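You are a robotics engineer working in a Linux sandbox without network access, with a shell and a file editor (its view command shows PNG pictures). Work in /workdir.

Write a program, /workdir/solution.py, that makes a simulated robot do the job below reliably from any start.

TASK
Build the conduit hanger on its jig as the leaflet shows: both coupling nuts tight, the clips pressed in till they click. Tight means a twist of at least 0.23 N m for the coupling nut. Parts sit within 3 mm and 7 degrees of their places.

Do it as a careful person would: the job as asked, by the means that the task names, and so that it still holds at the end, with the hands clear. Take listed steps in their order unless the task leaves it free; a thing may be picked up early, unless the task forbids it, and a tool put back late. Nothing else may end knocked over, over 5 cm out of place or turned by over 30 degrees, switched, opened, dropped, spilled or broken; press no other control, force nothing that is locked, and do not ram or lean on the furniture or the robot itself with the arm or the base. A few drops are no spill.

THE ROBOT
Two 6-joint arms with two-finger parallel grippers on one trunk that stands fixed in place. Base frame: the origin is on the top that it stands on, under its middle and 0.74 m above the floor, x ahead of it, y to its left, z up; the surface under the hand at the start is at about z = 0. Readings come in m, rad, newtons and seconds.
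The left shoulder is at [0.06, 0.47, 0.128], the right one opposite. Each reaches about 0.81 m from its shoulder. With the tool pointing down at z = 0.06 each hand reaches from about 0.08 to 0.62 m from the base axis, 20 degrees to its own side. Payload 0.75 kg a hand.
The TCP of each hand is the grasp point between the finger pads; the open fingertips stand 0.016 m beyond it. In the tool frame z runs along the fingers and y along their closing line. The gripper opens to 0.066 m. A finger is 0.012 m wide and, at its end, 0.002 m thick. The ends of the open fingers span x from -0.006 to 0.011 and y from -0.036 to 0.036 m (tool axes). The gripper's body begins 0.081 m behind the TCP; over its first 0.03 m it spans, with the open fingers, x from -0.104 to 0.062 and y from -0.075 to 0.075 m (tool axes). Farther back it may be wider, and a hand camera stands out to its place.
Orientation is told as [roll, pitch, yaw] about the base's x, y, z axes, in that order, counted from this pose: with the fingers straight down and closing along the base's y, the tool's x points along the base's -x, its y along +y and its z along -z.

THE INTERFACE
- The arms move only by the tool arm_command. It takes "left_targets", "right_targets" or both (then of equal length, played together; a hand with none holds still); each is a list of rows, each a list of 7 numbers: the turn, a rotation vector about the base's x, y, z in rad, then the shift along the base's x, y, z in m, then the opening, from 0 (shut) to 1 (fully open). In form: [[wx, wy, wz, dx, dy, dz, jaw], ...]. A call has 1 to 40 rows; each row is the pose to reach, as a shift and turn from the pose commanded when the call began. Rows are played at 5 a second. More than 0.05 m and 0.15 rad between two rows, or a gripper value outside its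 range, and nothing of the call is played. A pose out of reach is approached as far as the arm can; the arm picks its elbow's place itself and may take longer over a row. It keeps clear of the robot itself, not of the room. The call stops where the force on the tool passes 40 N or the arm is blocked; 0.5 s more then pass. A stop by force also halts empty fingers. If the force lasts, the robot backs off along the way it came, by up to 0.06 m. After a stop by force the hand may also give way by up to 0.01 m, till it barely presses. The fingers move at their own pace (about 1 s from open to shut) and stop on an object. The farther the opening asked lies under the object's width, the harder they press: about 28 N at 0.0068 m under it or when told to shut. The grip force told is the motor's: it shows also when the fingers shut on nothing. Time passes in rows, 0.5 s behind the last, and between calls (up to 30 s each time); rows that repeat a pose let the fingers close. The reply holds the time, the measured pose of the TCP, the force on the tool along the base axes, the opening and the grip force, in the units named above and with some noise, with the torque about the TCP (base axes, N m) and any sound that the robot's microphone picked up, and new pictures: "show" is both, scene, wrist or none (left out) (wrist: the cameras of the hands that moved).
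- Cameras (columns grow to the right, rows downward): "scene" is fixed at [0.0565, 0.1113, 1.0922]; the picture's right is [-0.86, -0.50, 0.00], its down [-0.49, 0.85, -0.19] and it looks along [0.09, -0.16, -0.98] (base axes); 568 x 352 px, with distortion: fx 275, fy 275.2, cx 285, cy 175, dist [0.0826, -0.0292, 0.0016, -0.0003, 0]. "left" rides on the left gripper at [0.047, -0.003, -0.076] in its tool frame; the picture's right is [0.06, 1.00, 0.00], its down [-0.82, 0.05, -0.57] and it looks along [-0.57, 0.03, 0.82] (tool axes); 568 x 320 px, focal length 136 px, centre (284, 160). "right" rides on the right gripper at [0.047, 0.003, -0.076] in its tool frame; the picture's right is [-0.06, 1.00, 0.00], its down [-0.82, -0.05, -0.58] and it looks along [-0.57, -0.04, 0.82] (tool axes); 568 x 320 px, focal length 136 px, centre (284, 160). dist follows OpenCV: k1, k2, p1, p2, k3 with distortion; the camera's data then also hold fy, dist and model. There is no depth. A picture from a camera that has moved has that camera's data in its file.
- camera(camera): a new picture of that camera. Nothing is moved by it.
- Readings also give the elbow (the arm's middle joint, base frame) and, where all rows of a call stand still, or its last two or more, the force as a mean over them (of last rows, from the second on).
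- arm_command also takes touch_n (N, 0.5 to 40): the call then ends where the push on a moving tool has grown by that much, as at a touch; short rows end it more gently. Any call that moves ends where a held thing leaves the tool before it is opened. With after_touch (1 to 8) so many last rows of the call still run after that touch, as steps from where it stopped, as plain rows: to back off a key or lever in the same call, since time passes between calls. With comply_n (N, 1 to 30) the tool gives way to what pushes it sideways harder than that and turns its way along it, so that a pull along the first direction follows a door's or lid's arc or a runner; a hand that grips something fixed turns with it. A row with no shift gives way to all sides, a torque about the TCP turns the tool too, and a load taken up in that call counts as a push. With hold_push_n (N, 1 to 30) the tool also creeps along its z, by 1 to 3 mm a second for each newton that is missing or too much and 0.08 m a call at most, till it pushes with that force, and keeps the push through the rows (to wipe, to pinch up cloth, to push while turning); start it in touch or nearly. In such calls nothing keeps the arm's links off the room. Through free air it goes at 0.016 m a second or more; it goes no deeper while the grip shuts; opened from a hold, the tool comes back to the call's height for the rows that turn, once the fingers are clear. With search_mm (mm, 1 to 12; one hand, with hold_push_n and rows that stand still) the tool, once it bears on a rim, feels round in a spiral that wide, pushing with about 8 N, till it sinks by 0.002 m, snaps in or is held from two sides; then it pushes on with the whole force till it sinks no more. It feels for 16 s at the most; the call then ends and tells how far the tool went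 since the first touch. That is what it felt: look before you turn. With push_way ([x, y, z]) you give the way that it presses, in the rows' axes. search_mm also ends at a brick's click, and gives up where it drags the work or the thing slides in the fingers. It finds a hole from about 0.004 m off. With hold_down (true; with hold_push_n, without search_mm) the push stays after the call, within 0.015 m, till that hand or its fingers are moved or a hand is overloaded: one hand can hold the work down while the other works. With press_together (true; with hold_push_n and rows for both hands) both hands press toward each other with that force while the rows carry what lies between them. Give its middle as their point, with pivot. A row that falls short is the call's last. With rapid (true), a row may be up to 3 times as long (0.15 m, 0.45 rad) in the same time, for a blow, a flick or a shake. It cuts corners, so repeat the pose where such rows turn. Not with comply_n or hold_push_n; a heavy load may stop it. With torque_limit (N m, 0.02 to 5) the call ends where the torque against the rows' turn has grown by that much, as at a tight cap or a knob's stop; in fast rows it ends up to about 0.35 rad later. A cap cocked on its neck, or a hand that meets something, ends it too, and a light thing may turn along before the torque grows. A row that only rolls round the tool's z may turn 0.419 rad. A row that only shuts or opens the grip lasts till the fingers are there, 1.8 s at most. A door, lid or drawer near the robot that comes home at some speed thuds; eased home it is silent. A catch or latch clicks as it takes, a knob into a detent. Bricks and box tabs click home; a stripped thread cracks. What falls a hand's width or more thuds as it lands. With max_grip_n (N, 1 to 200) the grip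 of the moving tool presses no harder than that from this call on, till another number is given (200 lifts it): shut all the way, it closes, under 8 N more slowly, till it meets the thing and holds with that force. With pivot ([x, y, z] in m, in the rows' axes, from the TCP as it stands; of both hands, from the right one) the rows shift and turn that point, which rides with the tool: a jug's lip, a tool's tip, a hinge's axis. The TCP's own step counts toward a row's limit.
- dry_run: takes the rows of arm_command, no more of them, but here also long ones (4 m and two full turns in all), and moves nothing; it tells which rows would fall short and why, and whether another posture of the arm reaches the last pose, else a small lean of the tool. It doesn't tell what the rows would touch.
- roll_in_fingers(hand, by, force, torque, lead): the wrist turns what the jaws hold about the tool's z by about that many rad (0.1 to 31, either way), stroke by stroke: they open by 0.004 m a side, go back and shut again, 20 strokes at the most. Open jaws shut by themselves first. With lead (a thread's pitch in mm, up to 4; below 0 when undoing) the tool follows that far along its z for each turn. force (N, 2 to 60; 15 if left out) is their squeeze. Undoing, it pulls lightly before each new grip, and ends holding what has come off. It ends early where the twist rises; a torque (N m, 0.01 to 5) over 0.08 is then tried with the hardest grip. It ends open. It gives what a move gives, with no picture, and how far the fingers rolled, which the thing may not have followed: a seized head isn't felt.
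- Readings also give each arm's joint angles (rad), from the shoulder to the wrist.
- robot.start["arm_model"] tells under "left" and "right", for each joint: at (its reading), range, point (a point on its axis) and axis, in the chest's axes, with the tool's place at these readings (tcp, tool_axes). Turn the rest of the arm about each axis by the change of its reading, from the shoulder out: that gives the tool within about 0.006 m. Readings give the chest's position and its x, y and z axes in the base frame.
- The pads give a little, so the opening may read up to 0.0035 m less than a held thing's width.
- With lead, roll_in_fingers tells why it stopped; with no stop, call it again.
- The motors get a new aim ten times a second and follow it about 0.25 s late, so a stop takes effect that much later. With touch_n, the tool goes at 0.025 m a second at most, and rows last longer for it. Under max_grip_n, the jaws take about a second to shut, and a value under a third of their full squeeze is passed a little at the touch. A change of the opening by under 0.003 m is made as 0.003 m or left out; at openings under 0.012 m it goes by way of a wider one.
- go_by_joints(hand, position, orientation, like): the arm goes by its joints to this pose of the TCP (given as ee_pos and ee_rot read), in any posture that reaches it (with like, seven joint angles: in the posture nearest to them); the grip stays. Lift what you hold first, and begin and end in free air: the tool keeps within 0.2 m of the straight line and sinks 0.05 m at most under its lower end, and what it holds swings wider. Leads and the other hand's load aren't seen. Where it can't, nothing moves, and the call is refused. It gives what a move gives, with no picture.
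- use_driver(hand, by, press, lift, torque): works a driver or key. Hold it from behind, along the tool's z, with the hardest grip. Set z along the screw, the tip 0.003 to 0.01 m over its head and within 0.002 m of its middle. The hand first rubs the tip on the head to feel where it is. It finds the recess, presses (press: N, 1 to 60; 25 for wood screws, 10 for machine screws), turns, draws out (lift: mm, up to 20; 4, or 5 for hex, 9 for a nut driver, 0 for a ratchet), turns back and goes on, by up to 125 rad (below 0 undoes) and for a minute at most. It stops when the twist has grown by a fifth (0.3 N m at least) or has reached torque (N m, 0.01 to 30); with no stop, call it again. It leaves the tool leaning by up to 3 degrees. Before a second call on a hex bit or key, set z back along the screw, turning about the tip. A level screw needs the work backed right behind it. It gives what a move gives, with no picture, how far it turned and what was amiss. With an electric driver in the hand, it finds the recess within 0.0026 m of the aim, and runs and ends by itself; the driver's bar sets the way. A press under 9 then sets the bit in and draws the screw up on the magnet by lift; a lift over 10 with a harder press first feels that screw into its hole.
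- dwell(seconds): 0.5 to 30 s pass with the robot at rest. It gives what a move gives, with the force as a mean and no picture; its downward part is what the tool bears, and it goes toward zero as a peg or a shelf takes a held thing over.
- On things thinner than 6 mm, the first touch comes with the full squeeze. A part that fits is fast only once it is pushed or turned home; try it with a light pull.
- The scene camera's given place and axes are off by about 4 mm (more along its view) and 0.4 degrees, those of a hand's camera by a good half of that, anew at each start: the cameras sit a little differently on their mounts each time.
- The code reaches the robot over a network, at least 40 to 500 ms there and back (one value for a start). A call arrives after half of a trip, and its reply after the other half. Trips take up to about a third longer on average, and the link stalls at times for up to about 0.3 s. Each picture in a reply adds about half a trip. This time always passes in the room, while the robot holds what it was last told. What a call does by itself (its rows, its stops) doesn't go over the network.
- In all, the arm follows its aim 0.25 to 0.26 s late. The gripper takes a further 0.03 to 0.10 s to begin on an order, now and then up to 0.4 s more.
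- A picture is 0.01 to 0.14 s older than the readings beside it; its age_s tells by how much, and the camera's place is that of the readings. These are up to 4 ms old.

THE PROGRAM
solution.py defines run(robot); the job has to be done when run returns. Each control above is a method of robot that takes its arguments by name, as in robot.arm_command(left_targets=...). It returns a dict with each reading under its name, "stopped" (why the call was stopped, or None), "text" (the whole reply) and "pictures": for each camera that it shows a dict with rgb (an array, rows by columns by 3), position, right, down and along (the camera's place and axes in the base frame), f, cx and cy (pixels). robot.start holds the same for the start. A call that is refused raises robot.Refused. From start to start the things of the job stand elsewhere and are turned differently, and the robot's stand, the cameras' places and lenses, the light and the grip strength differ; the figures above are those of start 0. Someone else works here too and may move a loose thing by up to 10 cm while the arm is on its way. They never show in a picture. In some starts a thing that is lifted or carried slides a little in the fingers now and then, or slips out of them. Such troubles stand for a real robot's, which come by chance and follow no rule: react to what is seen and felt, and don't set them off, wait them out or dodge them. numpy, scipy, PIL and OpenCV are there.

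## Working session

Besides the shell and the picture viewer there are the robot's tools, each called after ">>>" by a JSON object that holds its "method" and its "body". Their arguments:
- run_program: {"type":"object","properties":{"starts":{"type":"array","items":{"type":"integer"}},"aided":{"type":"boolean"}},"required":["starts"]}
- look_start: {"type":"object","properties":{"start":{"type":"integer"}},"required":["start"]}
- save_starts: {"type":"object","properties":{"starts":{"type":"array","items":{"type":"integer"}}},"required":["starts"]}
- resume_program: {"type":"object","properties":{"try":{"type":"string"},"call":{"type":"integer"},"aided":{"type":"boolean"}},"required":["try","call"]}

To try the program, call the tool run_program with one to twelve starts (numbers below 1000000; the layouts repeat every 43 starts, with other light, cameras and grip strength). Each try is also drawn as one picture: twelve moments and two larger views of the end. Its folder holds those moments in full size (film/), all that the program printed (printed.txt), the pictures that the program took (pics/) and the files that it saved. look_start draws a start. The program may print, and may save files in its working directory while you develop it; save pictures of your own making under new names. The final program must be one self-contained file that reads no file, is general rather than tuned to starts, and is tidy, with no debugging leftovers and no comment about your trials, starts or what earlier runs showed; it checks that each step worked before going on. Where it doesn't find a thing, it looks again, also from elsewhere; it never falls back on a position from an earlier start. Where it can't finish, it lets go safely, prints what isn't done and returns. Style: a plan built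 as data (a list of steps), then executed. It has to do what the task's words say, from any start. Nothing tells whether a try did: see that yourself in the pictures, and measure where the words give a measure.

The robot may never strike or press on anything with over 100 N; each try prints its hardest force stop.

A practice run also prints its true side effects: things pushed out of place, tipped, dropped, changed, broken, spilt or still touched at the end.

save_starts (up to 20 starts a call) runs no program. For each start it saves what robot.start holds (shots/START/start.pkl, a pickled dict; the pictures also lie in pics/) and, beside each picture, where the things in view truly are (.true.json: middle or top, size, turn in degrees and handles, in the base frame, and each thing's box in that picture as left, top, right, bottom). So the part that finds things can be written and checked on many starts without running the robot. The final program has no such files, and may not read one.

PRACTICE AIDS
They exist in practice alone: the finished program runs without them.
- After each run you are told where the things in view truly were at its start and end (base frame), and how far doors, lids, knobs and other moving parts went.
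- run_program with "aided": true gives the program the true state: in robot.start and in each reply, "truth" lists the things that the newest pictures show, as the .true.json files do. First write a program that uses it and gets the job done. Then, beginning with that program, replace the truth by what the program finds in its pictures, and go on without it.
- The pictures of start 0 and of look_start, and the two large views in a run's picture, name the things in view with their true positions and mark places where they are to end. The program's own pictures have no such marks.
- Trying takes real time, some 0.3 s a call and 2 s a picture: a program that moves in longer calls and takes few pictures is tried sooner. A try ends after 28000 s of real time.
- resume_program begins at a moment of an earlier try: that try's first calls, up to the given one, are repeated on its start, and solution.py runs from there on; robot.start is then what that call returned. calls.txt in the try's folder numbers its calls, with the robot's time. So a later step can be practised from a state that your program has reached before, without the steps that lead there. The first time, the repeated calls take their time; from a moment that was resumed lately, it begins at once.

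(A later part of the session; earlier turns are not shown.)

```bash
cd /workdir; ls; wc -l src/*; cat mk.py; cat plan_test.py
```

```text
arm0.py
armx.py
ba.py
ba0.pkl
bd.pkl
bd2.pkl
body.pkl
cal0.pkl
cal10.pkl
cal3.pkl
cal8.pkl
calprior.pkl
calrows.pkl
cap.py
clip_pics.pkl
cs.py
dev.py
e1.py
ed.py
exp.py
exp0.py
exp_main.py
jigs.pkl
kin.py
mk.py
mk.sh
note.py
o1.txt
o2.txt
pics
plan_test.py
rec.py
rp.py
runs
shots
sol022.py
solution.py
src
start0
summ.py
sv
t1.py
t10.py
t11.py
t12.py
t13.py
t14.py
t15.py
t16.py
t17.py
t18.py
t19.py
t2.py
t20.py
t21.py
t22.py
t23.py
t24.py
t25.py
t26.py
t27.py
t28.py
t29.py
t3.py
t30.py
t31.py
t32.py
t33.py
t34.py
t35.py
t36.py
t37.py
t38.py
t39.py
t4.py
t40.py
t41.py
t42.py
t43.py
t44.py
t45.py
t46.py
t47.py
t48.py
t49.py
t5.py
t50.py
t51.py
t52.py
t53.py
t54.py
t55.py
t56.py
t57.py
t58.py
t59.py
t6.py
t60.py
t61.py
t62.py
t63.py
t64.py
t65.py
t66.py
t67.py
t68.py
t69.py
t7.py
t70.py
t71.py
t8.py
t9.py
tools.py
truecal0.pkl
truecal1.pkl
v
vis0.py
   147 src/a_geometry.py
   137 src/b_shapes.py
   286 src/c_vision.py
   237 src/d_arm.py
   120 src/e_grips.py
   317 src/f_bench.py
   127 src/g_looking.py
   269 src/h_survey.py
   228 src/i_handling.py
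   172 src/j_fitting.py
   183 src/k_job.py
  2223 total
"""mk.py [run call] [last=N]  builds the dev solution (optionally resuming from a saved state); mk.py final builds the clean one"""
import sys,glob,zlib,base64,re
a=[x for x in sys.argv[1:] if '=' not in x]; o=dict(x.split('=') for x in sys.argv[1:] if '=' in x)
s=''.join(open(f).read() for f in sorted(glob.glob('/workdir/src/*.py')))
if a==['final']:
    s=''.join(l for l in s.splitlines(True) if not l.strip().startswith('note('))
else:
    s+=open('/workdir/note.py').read()
    if a: s+="import zlib,base64; _G['call']=%d; _G['state']=zlib.decompress(base64.b64decode(%r))\n"%(int(a[1]),base64.b64encode(zlib.compress(open('/workdir/runs/%s/state%s.pkl'%tuple(a),'rb').read())))
    if 'last' in o: s+="_G['last']=%s\n"%o['last']
    if 'extra' in o: s+=open(o['extra']).read()
    s+=open('/workdir/rec.py').read()
open(o.get('out','/workdir/solution.py'),'w').write(s); compile(s,'solution.py','exec'); print(len(s.splitlines()),'lines')
from dev import *
import time
NAMES={'hex bolt':'bolt','slotted strut':'strut','small conduit clip':'small clip','large conduit clip':'large clip'}
class FakeArm(Arm):
    def __init__(s,side): s.side=side; s.errors=np.zeros(14); s.held=None; s.shunned=[]; s.gap=s.opening=.066; s.q=joints_for(tool_pose([.27,.45*SIDE[side],.22]),side)
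def true_parts(T):
    out=[]
    for t in T:
        n=NAMES.get(t['name'],t['name'])
        if n in KINDS:
            k=KINDS[n]; lying=t['tilt']>45; yaw=t['yaw']*DEG+(np.pi/2 if lying else 0)
            r=k.rests[1 if lying else 0]; out.append(Part(k,frame(rot_z(yaw),[*t['centre'][:2],max(0,t['centre'][2]-carry(r,k.solid.centre)[2]) if (lying or 'square' in n) else 0])@r))
    return out
def true_bench(s):
    T=truth(s); b=Bench(); b.parts=true_parts(T)
    for t in T:
        P=frame(rot_z(t['yaw']*DEG),t['centre'])
        if 'leaflet' in t['name']: b.stand_leaflet(P@frame(rot_z(np.pi/2)))
        if t['name'] in('spanner','clip holder'): b.clutter|=footprint(carry(P,np.c_[rectangle(*t['size'][:2]),np.zeros(4)]))
        if t['name']=='clip holder': b.holder|=footprint(carry(P,np.c_[rectangle(.203,.047),np.zeros(4)]))
    return b

ST=[('bolt',-125,18),('bolt',125,18),('square washer',-125,27.1),('square washer',125,27.1),('strut',0,30.4),('saddle washer',-125,40.8),('saddle washer',125,40.8),('coupling nut',-125,60),('coupling nut',125,60),('small clip',-75,42.4),('large clip',-25,42.4),('large clip',25,42.4),('small clip',75,42.4)]
if __name__=='__main__':
  J=pickle.load(open('jigs.pkl','rb')); tot=0
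  for s in eval(sys.argv[1]):
    b=true_bench(s); b.jig=frame(rot_z(J[s][2]*DEG),[*J[s][:2],0]); arms=[FakeArm(x) for x in SIDE]; out=[]; t0=time.time()
    for name,x,z in ST:
        goal=b.jig@shift(x*MM,0,z*MM); ps=[p for p in b.parts if p.kind.name==name and not p.fitted]
        if not ps: out.append('?'); continue
        p=min(ps,key=lambda p:length(p.middle-goal[:3,3])); txt=''
        for n in range(6):
            try: tr=next_transfer(arms,b,p,[goal]+([goal@frame(rot_z(a*DEG)) for a in (20,40)] if p.kind.threaded else []))
            except Trouble as e: txt+='FAIL:%s(%.2f,%.2f)'%(name,*p.middle[:2]); break
            a=tr.arm; tot+=1; txt+=a.side[0].upper()+'*'*int(tr.skewed); rc=Relief(b,p).cost(tr.tool[None],tr.opening)[0]; txt+='(%.0f)'%rc if rc>=3 else ''; q=joints_for(tr.tool[None],a.side); br=body_room(a.side,tr.tool[None],q,tr.opening)[0]*1e3; txt+='<%.0f>'%br if br<10 else ''
            try:
                T=tr.source@inverse(tr.grasp); a.gap=a.opening=tr.width+SPARE_GAP; route(a,Relief(b),T@shift(z=-BACK_OFF)); a.q=a.joints(shift(z=.03)@T); a.held=p; a.grasp=tr.grasp; a.gap=a.opening=tr.width
                T=tr.target@inverse(tr.grasp); route(a,Relief(b,p),shift(z=.05 if tr.final else .03)@T); a.q=a.joints(T@shift(z=-BACK_OFF))
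            except Trouble as e: txt+='!way'
            a.held=None; p.pose=tr.target
            if tr.final: break
        p.pose=goal; p.fitted=True; out.append(txt)
    print(s,' '.join(out),'%.0fs'%(time.time()-t0),flush=True)
  print(tot)
```

```bash
cd /workdir; cat src/a_geometry.py src/b_shapes.py src/c_vision.py
```

```text
"""Builds the conduit hanger on its jig with two arms, guided by the hand cameras."""
import collections
import contextlib
import copy
import itertools

import cv2
import numpy as np
from scipy import fft, ndimage
from scipy.optimize import least_squares
from scipy.spatial import cKDTree
from scipy.spatial.transform import Rotation

MM = 1e-3
DEG = np.pi / 180
UP = np.array([0.0, 0.0, 1.0])


class Trouble(Exception):
    """A step did not work out; the caller may look again and retry."""


# ---------------------------------------------------------------- rigid motions

def rot_x(a):
    c, s = np.cos(a), np.sin(a)
    return np.array([[1, 0, 0], [0, c, -s], [0, s, c]])


def rot_y(a):
    c, s = np.cos(a), np.sin(a)
    return np.array([[c, 0, s], [0, 1, 0], [-s, 0, c]])


def rot_z(a):
    c, s = np.cos(a), np.sin(a)
    return np.array([[c, -s, 0], [s, c, 0], [0, 0, 1]])


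def frame(turn=None, place=(0, 0, 0)):
    T = np.eye(4)
    if turn is not None:
        T[:3, :3] = turn
    T[:3, 3] = place
    return T


def shift(x=0.0, y=0.0, z=0.0):
    return frame(None, (x, y, z))


def inverse(T):
    return frame(T[:3, :3].T, -T[:3, :3].T @ T[:3, 3])


def carry(T, points):
    return np.asarray(points) @ T[:3, :3].T + T[:3, 3]


def nudged(T, step):
    """T turned about its own origin by step[:3] and shifted by step[3:], both in the outer axes."""
    return frame(cv2.Rodrigues(np.float64(step[:3]))[0] @ T[:3, :3], T[:3, 3] + step[3:])


def step_to(A, B):
    """The step that nudges B onto A."""
    R = A[:3, :3] @ B[:3, :3].T
    axis, cosine = np.array([R[2, 1] - R[1, 2], R[0, 2] - R[2, 0], R[1, 0] - R[0, 1]]), R.trace() - 1
    if cosine < -1.9:
        return np.concatenate([Rotation.from_matrix(R).as_rotvec(), A[:3, 3] - B[:3, 3]])
    return np.concatenate([axis * np.arctan2(length(axis), cosine) / (length(axis) + 1e-30), A[:3, 3] - B[:3, 3]])


def length(v):
    return float(np.linalg.norm(v))


FINGERS_DOWN = np.diag([-1.0, 1.0, -1.0])


def tool_pose(place, yaw=0.0, pitch=0.0, roll=0.0):
    return frame(rot_z(yaw) @ rot_y(pitch) @ rot_x(roll) @ FINGERS_DOWN, place)


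# ---------------------------------------------------------------- kinematics

SIDE = {'left': 1, 'right': -1}
UPPER_ARM, FOREARM, HAND = np.array([0.0596, 0.0, 0.3]), 0.3, 0.1998


def shoulder(side):
    return np.array([0.06, 0.47 * SIDE[side], 0.128])


def chain(q, side):
    """The tool's pose, and a point on and the direction of each joint's axis."""
    base = rot_z(q[0])
    upper = base @ rot_y(q[1])
    fore = upper @ rot_y(q[2])
    rolled = fore @ rot_z(q[3])
    bent = rolled @ rot_y(q[4])
    start = shoulder(side)
    elbow = start + upper @ UPPER_ARM
    wrist = elbow + fore[:, 2] * FOREARM
    points = np.array([start, start, elbow, wrist, wrist, wrist])
    axes = np.array([UP, base[:, 1], base[:, 1], fore[:, 2], rolled[:, 1], bent[:, 2]])
    return frame(bent @ rot_z(q[5]), wrist + bent[:, 2] * HAND), points, axes


def forward(q, side):
    return chain(q, side)[0]


def jacobian(q, side, point=None):
    T, points, axes = chain(q, side)
    return np.vstack([axes.T, np.cross(axes, (T[:3, 3] if point is None else point) - points).T])


def joints_for(T, side):
    """Joint angles for a pose or a stack of poses, elbow up; NaN where the arm is too short."""
    turn = T[..., :3, :3]
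    wrist = T[..., :3, 3] - turn[..., 2] * HAND - shoulder(side)
    out, span = np.hypot(wrist[..., 0], wrist[..., 1]), length(UPPER_ARM)
    crook = np.arctan2(UPPER_ARM[0], UPPER_ARM[2])
    with np.errstate(invalid='ignore'):
        bend = np.arccos((out ** 2 + wrist[..., 2] ** 2 - span ** 2 - FOREARM ** 2) / (2 * span * FOREARM))
    q0 = np.arctan2(wrist[..., 1], wrist[..., 0])
    q1 = np.arctan2(out, wrist[..., 2]) - np.arctan2(FOREARM * np.sin(bend), span + FOREARM * np.cos(bend)) - crook
    q2 = bend + crook
    c, s, ce, se = (v[..., None] for v in (np.cos(q0), np.sin(q0), np.cos(q1 + q2), np.sin(q1 + q2)))
    ahead = c * turn[..., 0, :] + s * turn[..., 1, :]
    x, y = ce * ahead - se * turn[..., 2, :], c * turn[..., 1, :] - s * turn[..., 0, :]
    z = se * ahead + ce * turn[..., 2, :]
    return np.stack([q0, q1, q2, np.arctan2(y[..., 2], x[..., 2]), np.arccos(np.clip(z[..., 2], -1, 1)),
                     np.arctan2(z[..., 1], -z[..., 0])], -1)


def gravity_torques(q, side):
    """Roughly what the arm's own weight asks of each joint, in N m."""
    T, points, axes = chain(q, side)
    masses = [(1, 1.0, (points[0] + points[2]) / 2), (2, 1.0, (points[2] + points[3]) / 2),
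              (5, 0.9, points[3] + 0.07 * T[:3, 2] - 0.015 * T[:3, 0])]
    torques = np.zeros(6)
    for last, mass, centre in masses:
        arm = centre - points
        torques[:last + 1] += (9.8 * mass * (arm[:, 0] * axes[:, 1] - arm[:, 1] * axes[:, 0]))[:last + 1]
    return torques


# ---------------------------------------------------------------- shapes (outlines in mm)

def rectangle(width, depth, x=0.0, y=0.0):
    return np.array([[-width, -depth], [width, -depth], [width, depth], [-width, depth]]) / 2 + [x, y]


def arc(radius, angles, x=0.0, y=0.0):
    return np.c_[radius * np.cos(angles) + x, radius * np.sin(angles) + y]


def circle(diameter, x=0.0):
    return arc(diameter / 2, np.arange(16) * np.pi / 8, x)


def hexagon(across_flats):
    return arc(across_flats / np.sqrt(3), (np.arange(6) + 0.5) * np.pi / 3)


def outward(side):
    return np.r_[side[1], -side[0], 0] / length(side)


SIDEWAYS = frame(rot_x(np.pi / 2))


class Prism:
    """An outline with holes, drawn out along the z of its own axes."""

    def __init__(self, outline, low, high, holes=(), axes=np.eye(4), shiny=False):
        loops = [np.asarray(outline) * MM] + [np.asarray(hole)[::-1] * MM for hole in holes]
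        self.corners = np.vstack(loops)
        self.sides = np.vstack([np.roll(loop, -1, 0) - loop for loop in loops])
        self.sides_before = np.vstack([loop - np.roll(loop, 1, 0) for loop in loops])
        self.low, self.high, self.axes, self.back = low * MM, high * MM, axes, inverse(axes)
        self.rings = [carry(axes, np.c_[loops[0], np.full(len(loops[0]), z)]) for z in (self.low, self.high)]
        self.normals = np.array([-UP, UP, *map(outward, self.sides_before[:len(outline)])]) @ axes[:3, :3].T
        self.shiny = shiny

    def edges(self):
        """Each edge as its start, its run and the normals of the faces on its left and on its right."""
        for corner, side, before in zip(self.corners, self.sides, self.sides_before):
            for start, *ways in ((np.r_[corner, self.high], np.r_[side, 0], UP, outward(side)),
                                 (np.r_[corner, self.low], np.r_[side, 0], outward(side), -UP),
                                 (np.r_[corner, self.low], UP * (self.high - self.low), outward(before), outward(side))):
                yield carry(self.axes, start), *(self.axes[:3, :3] @ way for way in ways)

    def contains(self, points):
        p = carry(self.back, points)
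        with np.errstate(all='ignore'):
            share = (p[:, 1:2] - self.corners[:, 1]) / self.sides[:, 1]
            crossed = (share >= 0) & (share < 1) & (self.corners[:, 0] + share * self.sides[:, 0] > p[:, :1])
        return (crossed.sum(1) % 2 == 1) & (p[:, 2] > self.low) & (p[:, 2] < self.high)

    def hit(self, origin, rays):
        """How many ray lengths lie between the origin and the prism; infinite for a miss."""
        o, d = carry(self.back, origin), rays @ self.back[:3, :3].T
        e, w = self.sides, self.corners - o[:2]
        with np.errstate(all='ignore'):
            det = d[:, :1] * e[:, 1] - d[:, 1:2] * e[:, 0]
            t = (w[:, 0] * e[:, 1] - w[:, 1] * e[:, 0]) / det
            share = (w[:, 0] * d[:, 1:2] - w[:, 1] * d[:, :1]) / det
            crossed, z = (share >= 0) & (share < 1), o[2] + t * d[:, 2:]
            first = np.where(crossed & (t > 0) & (z >= self.low) & (z <= self.high), t, np.inf).min(1)
            for level in (self.low, self.high):
                cap = (level - o[2]) / d[:, 2]
                inside = (crossed & (t > cap[:, None])).sum(1) % 2 == 1
                first = np.where(inside & (cap > 0) & (cap < first), cap, first)
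        return first


class Solid:
    """A union of prisms in one colour class, with points about 1 mm apart along its true edges."""

    def __init__(self, ink, *prisms):
        self.ink, self.prisms = ink, prisms
        rows, shiny = [], []
        for prism in prisms:
            for start, run, n1, n2 in prism.edges():
                count = max(1, round(length(run) / MM))
                rows += [(start + run * (k + 0.5) / count, run / count, n1, n2) for k in range(count)]
                shiny += [prism.shiny] * count
        points, runs, n1, n2 = np.array(rows).transpose(1, 0, 2)
        across = np.cross(runs, n1) / np.linalg.norm(runs, axis=1, keepdims=True)
        filled = sum(self.contains(points + 0.1 * MM * (np.cos(a) * n1 + np.sin(a) * across)) * 1
                     for a in (np.arange(8) + 0.5) * np.pi / 4)
        blunt = (n1 * n2).sum(1) > 0.8
        real = np.where(blunt, filled < 6, (filled != 4) & (filled != 8))
        self.points, self.runs, self.n1, self.n2 = points[real], runs[real], n1[real], n2[real]
        self.sharp, self.shiny, self.rank = ~blunt[real], np.array(shiny)[real], np.arange(real.sum()) * 0.6180340 % 1
        self.corners = np.vstack([ring for prism in prisms for ring in prism.rings])
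        self.centre = (self.corners.min(0) + self.corners.max(0)) / 2
        self.radius = np.linalg.norm(self.corners - self.centre, axis=1).max()

    def contains(self, points):
        return np.any([prism.contains(points) for prism in self.prisms], 0)

    def hit(self, origin, rays):
        to_centre = self.centre - origin
        along = rays @ to_centre / np.linalg.norm(rays, axis=1)
        near = np.nonzero(to_centre @ to_centre - along ** 2 < self.radius ** 2)[0]
        first = np.full(len(rays), np.inf)
        if len(near):
            first[near] = np.min([prism.hit(origin, rays[near]) for prism in self.prisms], 0)
        return first


def clip_solid(ink, radius):
    angles, middle = np.radians(np.linspace(-214.2, 34.2, 11)), radius + 10.7
    ring = np.vstack([arc(radius + 0.1, angles, 0, middle), arc(radius - 3.9, angles[::-1], 0, middle)])
    return Solid(ink, Prism(ring, -11, 11, axes=SIDEWAYS), Prism(rectangle(2 * radius - 0.5, 22), 8, 13.4),
                 Prism(rectangle(25.8, 11.5), 0, 8))


BOARD_TOP, TRAY_FLOOR, TRAY_RIM, HALF_SPAN = 18 * MM, 24.4 * MM, 27.9 * MM, 125 * MM
POCKET = Solid('dark', Prism(rectangle(51, 51), 18, 27.9, [rectangle(45, 45)]),
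               Prism(rectangle(45, 45), 18, 24.4, [hexagon(18)]))
BOARD = Solid(None, Prism(rectangle(340, 83), 0, 18))
TAB, LABEL = Solid(None, Prism(rectangle(26, 26), 0, 6)), Solid(None, Prism(rectangle(136, 17), 17, 18))
LEAFLET_WIDTH, LEAFLET_DEPTH, LEAFLET_HEIGHT = 420, 193, 265
LEAFLET = Solid(None, Prism([[-LEAFLET_DEPTH / 2, 0], [LEAFLET_DEPTH / 2, 0], [0, LEAFLET_HEIGHT]],
                            -LEAFLET_WIDTH / 2, LEAFLET_WIDTH / 2, axes=SIDEWAYS))
OWN_BODY = [(Solid(None, Prism(circle(96), 0, 60)), np.eye(4)),
            *[(Solid(None, Prism(circle(206), 0, 20)), shift(*shoulder(side)[:2])) for side in SIDE]]
SOLIDS = {
    'bolt': Solid('metal', Prism(hexagon(17), 0, 6.4, shiny=True), Prism(circle(10), 6.4, 48)),
    'square washer': Solid('yellow', Prism(rectangle(41, 41), 0, 6, [circle(11.4)])),
    'strut': Solid('metal', Prism(rectangle(300, 41), 19, 21, [circle(11.5, x) for x in (-125, 125)]
                                  + [rectangle(26.9, 13.7, x) for x in (-75, -25, 25, 75)]),
                   *[Prism(rectangle(300, 2, 0, y), 0, 19) for y in (-19.5, 19.5)]),
    'saddle washer': Solid('green', Prism(rectangle(40, 52), 10.6, 16, [circle(11.4)]),
                           *[Prism(rectangle(40, 4.5, 0, y), 0, 10.6) for y in (-23.75, 23.75)]),
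    'coupling nut': Solid('metal', Prism(hexagon(17), 0, 30, [circle(10)], shiny=True)),
    'small clip': clip_solid('blue', 15.5),
    'large clip': clip_solid('orange', 19),
}


# ---------------------------------------------------------------- pictures

FINGER_OUTLINE = np.array([[0, -1, 18], [10, -1, 16], [10, -3, 16], [20, -28, -37], [27, -8, -45], [27, -60, -45],
                           [29, -200, -52], [0, -200, -70], [-13, -5, -71], [-22, -6, -57]]) * MM


def soft(x):
    return 1 / (1 + np.exp(-np.clip(x, -20, 20)))


INKS = {
    'green': lambda red, blue, light: soft((-red - 0.33) / 0.06) * soft((0.4 - blue) / 0.08),
    'blue': lambda red, blue, light: soft((blue - 0.55) / 0.08) * soft((-red - 0.2) / 0.08),
    'orange': lambda red, blue, light: soft((red - 0.32 + 0.05 * np.minimum(light, 0)) / 0.05),
    'yellow': lambda red, blue, light: (soft((-blue - 0.42 + 0.55 * np.minimum(light, 0.3)) / 0.07)
                                        * soft((0.24 - red) / 0.04)),
    'dark': lambda red, blue, light: (np.maximum(soft((-light - 0.4) / 0.08) * soft((blue - red - 0.1) / 0.05),
                                                 soft((-light - 1.4) / 0.15))
                                      * soft((red + 0.38) / 0.05) * soft((0.4 - red) / 0.05)),
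    'metal': lambda red, blue, light: (soft((blue - red - 0.17) / 0.04) * soft((red + 0.36) / 0.05)
                                       * soft((0.5 - blue) / 0.05) * soft((light + 1) / 0.15)),
}


class Picture:
    """A hand camera's picture, with the camera's pose and a mask of what the fingers leave in view.

    Colours are judged against the table's wood. How warm that looks to this camera is given, or else is taken from
    the picture itself, which then has to show mostly wood.
    """

    def __init__(self, shot, q, tool, mount, gap, warmth=None):
        self.rgb, self.focal, self.middle = shot['rgb'], shot['f'], np.array([shot['cx'], shot['cy']]) - 0.5
        self.size = np.array(self.rgb.shape[1::-1])
        self.q, self.pose = q, tool @ mount
        fingers = np.zeros(self.rgb.shape[:2], np.uint8)
        for way in (1, -1):
            corners = self.pixels(carry(inverse(mount), (FINGER_OUTLINE - [0, gap / 2, 0]) * [1, way, 1]))
            for patch in ([0, 1, 2, 3, 4, 9], [4, 5, 6, 7, 8, 9]):
                cv2.fillConvexPoly(fingers, cv2.convexHull(corners[patch].round().astype(np.int32)), 1)
        self.free = cv2.dilate(fingers, cv2.getStructuringElement(cv2.MORPH_ELLIPSE, (7, 7))) == 0
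        colours = self.rgb[:170:2, ::2][self.free[:170:2, ::2]] + 8.0
        colours = colours[colours[:, 1] >= 0.5 * np.percentile(colours[:, 1], 80)]
        warmths = np.log(colours[:, 0] / colours[:, 2])
        self.warmth = np.median(warmths) if warmth is None else warmth
        wooden = (warmths > self.warmth - 0.15) & (warmths < self.warmth + 0.28)
        self.wood = np.median(colours[wooden] if wooden.any() else colours, 0).astype(np.float32)
        self.inks = {}

    def pixels(self, points):
        return points[..., :2] / np.maximum(points[..., 2:], 1e-3) * self.focal + self.middle

    def project(self, world_points):
        return self.pixels(carry(inverse(self.pose), world_points))

    def rays(self, pixels):
        return np.c_[(pixels - self.middle) / self.focal, np.ones(len(pixels))]

    def without(self, items):
        """This picture with the outlines of some posed solids masked out."""
        hidden = np.zeros(self.free.shape, np.uint8)
        for solid, pose in items:
            points = carry(inverse(self.pose) @ pose, solid.points[::3])
            pixels = self.pixels(points[points[:, 2] > 0.01])
            if len(pixels):
                cv2.fillConvexPoly(hidden, cv2.convexHull(pixels.round().astype(np.int32)), 1)
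        rest = copy.copy(self)
        rest.free = self.free & (cv2.dilate(hidden, np.ones((5, 5), np.uint8)) == 0)
        return rest

    def shows(self, pixels, border=3):
        inside = ((pixels > border) & (pixels < self.size - 1 - border)).all(1)
        column, row = np.clip(pixels.round(), 0, self.size - 1).astype(int).T
        return inside & self.free[row, column]

    def tints(self):
        """Redness, blueness and lightness as log ratios to the table's wood."""
        logs = np.log((cv2.GaussianBlur(self.rgb.astype(np.float32), (0, 0), 0.6) + 8) / self.wood)
        return logs[..., 0] - logs[..., 1], logs[..., 2] - logs[..., 1], logs[..., 1]

    def edges(self):
        logs = np.log(cv2.GaussianBlur(self.rgb.astype(np.float32), (0, 0), 1.0) + 20)
        slopes = np.sqrt(sum(cv2.Sobel(logs, -1, *way) ** 2 for way in ((1, 0), (0, 1))).mean(2)) / 8
        return slopes * ndimage.minimum_filter(self.free, 5)

    def ink(self, name):
        if name not in self.inks:
            self.inks[name] = (INKS[name](*self.tints()) * 255).astype(np.uint8)
        return self.inks[name]


def sampled(image, pixels):
    return cv2.remap(image, pixels.astype(np.float32), None, cv2.INTER_CUBIC,
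                     borderMode=cv2.BORDER_REPLICATE).astype(np.float32)


def first_hits(items, rays):
    """Distances along camera rays to solids posed in the camera's axes."""
    first = np.full(len(rays), np.inf)
    for solid, pose in items:
        back = inverse(pose)
        first = np.minimum(first, solid.hit(back[:3, 3], rays @ back[:3, :3].T))
    return first


def gleaming(normals, to_eye, up):
    """Whether shiny faces look grey: they do where they mirror what is above, else they take the table's colour."""
    facing = (normals * to_eye).sum(1, keepdims=True)
    return (facing[:, 0] > 0) & ((2 * facing * normals - to_eye) @ up > 0)


def visible_edges(picture, item, scene, spacing=2.0):
    """Edge points of one solid in the camera's axes, their normals in the picture, and the side that has its ink."""
    solid, pose = item
    to_eye, up = inverse(pose)[:3, 3] - solid.points, (picture.pose @ pose)[2, :3]
    faces1, faces2 = (to_eye * solid.n1).sum(1) > 0, (to_eye * solid.n2).sum(1) > 0
    points = carry(pose, solid.points)
    pixels = picture.pixels(points)
    runs = picture.pixels(points + solid.runs @ pose[:3, :3].T) - pixels
    span = np.linalg.norm(runs, axis=1)
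    keep = np.nonzero(((faces1 != faces2) | (faces1 & solid.sharp)) & (points[:, 2] > 0.02)
                      & (solid.rank < span / spacing) & picture.shows(pixels))[0]
    keep = keep[first_hits(scene, points[keep]) > 1 - 0.5 * MM / np.linalg.norm(points[keep], axis=1)]
    normals = runs[keep, ::-1] * [1, -1] / span[keep, None]
    before, after = (np.isfinite(first_hits([item], picture.rays(pixels[keep] + way * normals))) for way in (-0.8, 0.8))
    left, right = (gleaming(faces[keep], to_eye[keep], up) for faces in (solid.n1, solid.n2))
    return points[keep], normals, np.where(solid.shiny[keep], 1.0 * right - left, 1.0 * before - after)


class Evidence:
    """For each visible edge point of some solids: how it moves with their pose, and the picture across it."""

    STEP = 0.5

    def __init__(self, pictures, members, pose, others, spread):
        found = []
        for picture in pictures:
            back = inverse(picture.pose)
            items = [(solid, back @ pose @ offset) for solid, offset in members]
            scene = items + [(solid, back @ place) for solid, place in others]
            edges = [visible_edges(picture, item, scene) for item in items]
            points, normals, sides = (np.concatenate(column) for column in zip(*edges))
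            if len(points) > 3:
                pull = np.c_[normals, -(normals * points[:, :2]).sum(1) / points[:, 2]] * picture.focal / points[:, 2:]
                pull = pull @ picture.pose[:3, :3].T
                slopes = np.c_[np.cross(carry(picture.pose, points) - pose[:3, 3], pull), pull]
                inks = np.concatenate([[solid.ink] * len(edge[0]) for (solid, _), edge in zip(members, edges)])
                found.append((picture, picture.pixels(points), normals, sides, inks, slopes))
        self.count = sum(len(entry[1]) for entry in found)
        if self.count:
            self.slopes = np.vstack([entry[5] for entry in found])
            self.outer = np.concatenate([entry[3] for entry in found]) != 0
            self.doubt = np.sqrt(np.percentile(((self.slopes @ spread) * self.slopes).sum(1), 90))
            self.reach = np.clip(np.ceil(2.5 * self.doubt), 2, 14)
            self.offsets = np.arange(-self.reach, self.reach + 0.1, self.STEP)
            columns = zip(*(self.profiles(*entry[:5]) for entry in found))
            self.contrast, self.strength, self.weight = (np.concatenate(column) for column in columns)

    def profiles(self, picture, pixels, normals, sides, inks):
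        offsets = np.arange(-self.reach - 1.5, self.reach + 1.6, self.STEP)
        lines = pixels[:, None] + normals[:, None] * offsets[:, None]
        along = (normals[:, ::-1] * [1, -1])[:, None]
        colours = sum(sampled(picture.rgb, lines + k * along) for k in (-1, 0, 1)) / 3
        contrast = np.linalg.norm(colours[:, 4:-2] - colours[:, 2:-4], axis=2)
        strength = contrast ** 2 / (contrast ** 2 + 18 ** 2)
        for name in set(inks):
            rows = (inks == name) & (sides != 0)
            if rows.any():
                ink = sampled(picture.ink(name), lines[rows]) / 255
                fall = (ink[:, :-6] - ink[:, 6:]) * sides[rows, None]
                strength[rows] *= np.clip(0.6 + fall, 0.3, 1) if name == 'metal' else np.clip(0.15 + fall, 0.05, 1)
        strength *= picture.shows(lines[:, 3:-3].reshape(-1, 2), 0).reshape(strength.shape)
        distance, index = cKDTree(pixels).query(pixels, 8, distance_upper_bound=3.2)
        index = index.clip(0, len(pixels) - 1)
        apart = abs(((pixels[index] - pixels[:, None]) * normals[:, None]).sum(2))
        parallel = abs((normals[index] * normals[:, None]).sum(2)) > 0.9
        crowded = (np.isfinite(distance) & parallel & (apart > 0.5) & (apart < 2.2)).any(1)
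        return contrast, strength, np.where(sides != 0, np.where(crowded, 0.5, 1.0), np.where(crowded, 0.05, 0.4))

    def search(self, home, spread, rng):
        """The step that lays most edge points on edges of the picture, by narrowing random trials."""
        stiffness, mean, cover = np.linalg.inv(spread), home, spread * 1.5
        rows = rng.permutation(self.count)[:300]
        for blur in (self.doubt / 2.5, self.doubt / 4, self.doubt / 8, 0.3, 0.2):
            gain = ndimage.gaussian_filter1d(self.strength[rows], max(blur, 0.2) / self.STEP, axis=1, mode='constant')
            gain = np.pad(gain * (self.weight[rows, None] * (1 + blur) * self.count / len(rows)), ((0, 0), (1, 1)))
            steps = mean + rng.normal(size=(700, 6)) @ np.linalg.cholesky(cover).T
            cells = ((steps @ self.slopes[rows].T + self.reach) / self.STEP + 1.5).astype(int).clip(0, gain.shape[1] - 1)
            merit = gain[np.arange(len(rows)), cells].sum(1) - (((steps - home) @ stiffness) * (steps - home)).sum(1)
            best = steps[np.argsort(-merit)[:25]]
            mean, cover = best[:8].mean(0), np.cov(best.T) + 0.15 * cover
        return mean

    def settle(self, home, spread):
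        """Least squares onto the nearest edges: the step, its information and the share of edges that agree."""
        c, rows = self.contrast, np.arange(self.count)
        peak = np.pad((c[:, 1:-1] >= c[:, :-2]) & (c[:, 1:-1] > c[:, 2:]), ((0, 0), (1, 1)))
        k = (self.strength * peak * np.exp(-0.5 * (self.offsets / 1.1) ** 2)).argmax(1).clip(1, c.shape[1] - 2)
        before, top, after = c[rows, k - 1], c[rows, k], c[rows, k + 1]
        seen = self.offsets[k] + self.STEP * np.clip((before - after) / np.minimum(2 * (before - 2 * top + after), -1e-6),
                                                     -0.5, 0.5)
        trust, stiffness, step = self.strength[rows, k] * peak[rows, k], np.linalg.inv(spread), np.zeros(6)
        for width in (1.0, 0.6, 0.45, 0.45):
            agree = trust / (1 + ((seen - self.slopes @ step) / width) ** 2)
            weights = agree * self.weight / 0.7 ** 2
            information = self.slopes.T @ (self.slopes * weights[:, None])
            step = np.linalg.solve(information + stiffness, self.slopes.T @ (weights * seen) + stiffness @ home)
        return step, information, (agree * self.weight).sum() / self.weight.sum()


class Fit:
    """The pose of a rigid group of solids that best matches the pictures, near a guess with a given spread."""

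    def __init__(self, pictures, members, guess, spread, others=()):
        self.pose, self.information, self.support, self.count = guess, np.zeros((6, 6)), 0.0, 0
        rng, window = np.random.default_rng(0), spread
        for stage in range(4):
            evidence = Evidence(pictures, members, self.pose, others, window)
            if evidence.count < 8:
                self.support = 0.0
                break
            home = step_to(guess, self.pose)
            if stage < 2 and evidence.doubt > 0.7:
                step = evidence.search(home if stage == 0 else np.zeros(6), window, rng)
                window = window * min(0.5, max(0.25, 0.6 / evidence.doubt)) ** 2
            else:
                step, self.information, self.support = evidence.settle(home, spread)
                self.count, window = evidence.count, window * 1e-2
            self.pose = nudged(self.pose, step)
        self.spread = np.linalg.inv(self.information + np.linalg.inv(spread))


def spread_of(tilt, turn, slide, rise):
    """A covariance from doubts in degrees and millimetres."""
    return np.diag(np.r_[np.array([tilt, tilt, turn]) * DEG, np.array([slide, slide, rise]) * MM] ** 2)


def spread_about(spread, axes, pivot, point):
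    """A covariance given in some axes and about a pivot, as one in the base's axes about another point."""
    lever = np.kron(np.eye(2), axes)
    lever[3:, :3] = np.cross(axes.T, point - pivot).T
    return lever @ spread @ lever.T


class Patch:
    """A square of a level plane as several pictures show it in one ink, to try silhouettes against."""

    def __init__(self, pictures, ink, centre, half, cell=MM):
        self.centre, self.cell, self.half = np.asarray(centre), cell, round(half / cell)
        steps = np.arange(-self.half, self.half + 1) * cell
        places = (self.centre + np.dstack([*np.meshgrid(steps, steps), np.zeros((len(steps),) * 2)])).reshape(-1, 3)
        self.views, self.shape = [], (fft.next_fast_len(len(steps), True),) * 2
        for picture in pictures:
            pixels = picture.project(places)
            shown = picture.shows(pixels).reshape(len(steps), -1).astype(np.float32)
            if shown.mean() > 0.1:
                inked = sampled(picture.ink(ink), pixels.reshape(*shown.shape, 2)) / 255
                self.views.append((picture.pose[:3, 3], fft.rfft2(np.array([inked * shown, shown]), self.shape)))

    def silhouette(self, eye, items, half):
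        mask = np.zeros((2 * half + 1,) * 2, np.uint8)
        for solid, pose in items:
            for prism in solid.prisms:
                rays = carry(pose, np.array(prism.rings)) - eye
                hits = eye + rays * (self.centre[2] - eye[2]) / np.minimum(rays[..., 2:], -1e-3)
                low, high = (((hits - self.centre)[..., :2] / self.cell + half) * 8).round().astype(np.int32)
                faces = [low, high, *np.stack([low, high, np.roll(high, 1, 0), np.roll(low, 1, 0)], 1)]
                inked = gleaming(prism.normals @ pose[:3, :3].T, -rays.mean((0, 1)), UP) | (not prism.shiny)
                for face in itertools.compress(faces, inked):
                    cv2.fillPoly(mask, [face], 1, shift=3)
        return mask

    def match(self, members, pose, reach):
        """The level shift of solids that best covers the ink and leaves a band around them bare: (merit, pose)."""
        steps = round(reach / self.cell)
        spectra = np.zeros((2, 2, self.shape[0], self.shape[1] // 2 + 1), np.complex64)
        for eye, images in self.views:
            inside = self.silhouette(eye, [(solid, pose @ offset) for solid, offset in members], self.half - steps)
            band = cv2.dilate(inside, np.ones((2 * max(2, round(4 * MM / self.cell)) + 1,) * 2, np.uint8)) - inside
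            spectra += fft.rfft2(np.float32([inside, band]), self.shape).conj()[:, None] * images
        (ink, area), (band_ink, band_area) = fft.irfft2(spectra, self.shape)[..., :2 * steps + 1, :2 * steps + 1]
        merit = 1.3 * ink / (area + 0.3 * area.max() + 1) - band_ink / (band_area + 1)
        row, column = np.array(np.unravel_index(merit.argmax(), merit.shape)) - steps
        return merit.max(), shift(column * self.cell, row * self.cell) @ pose
```

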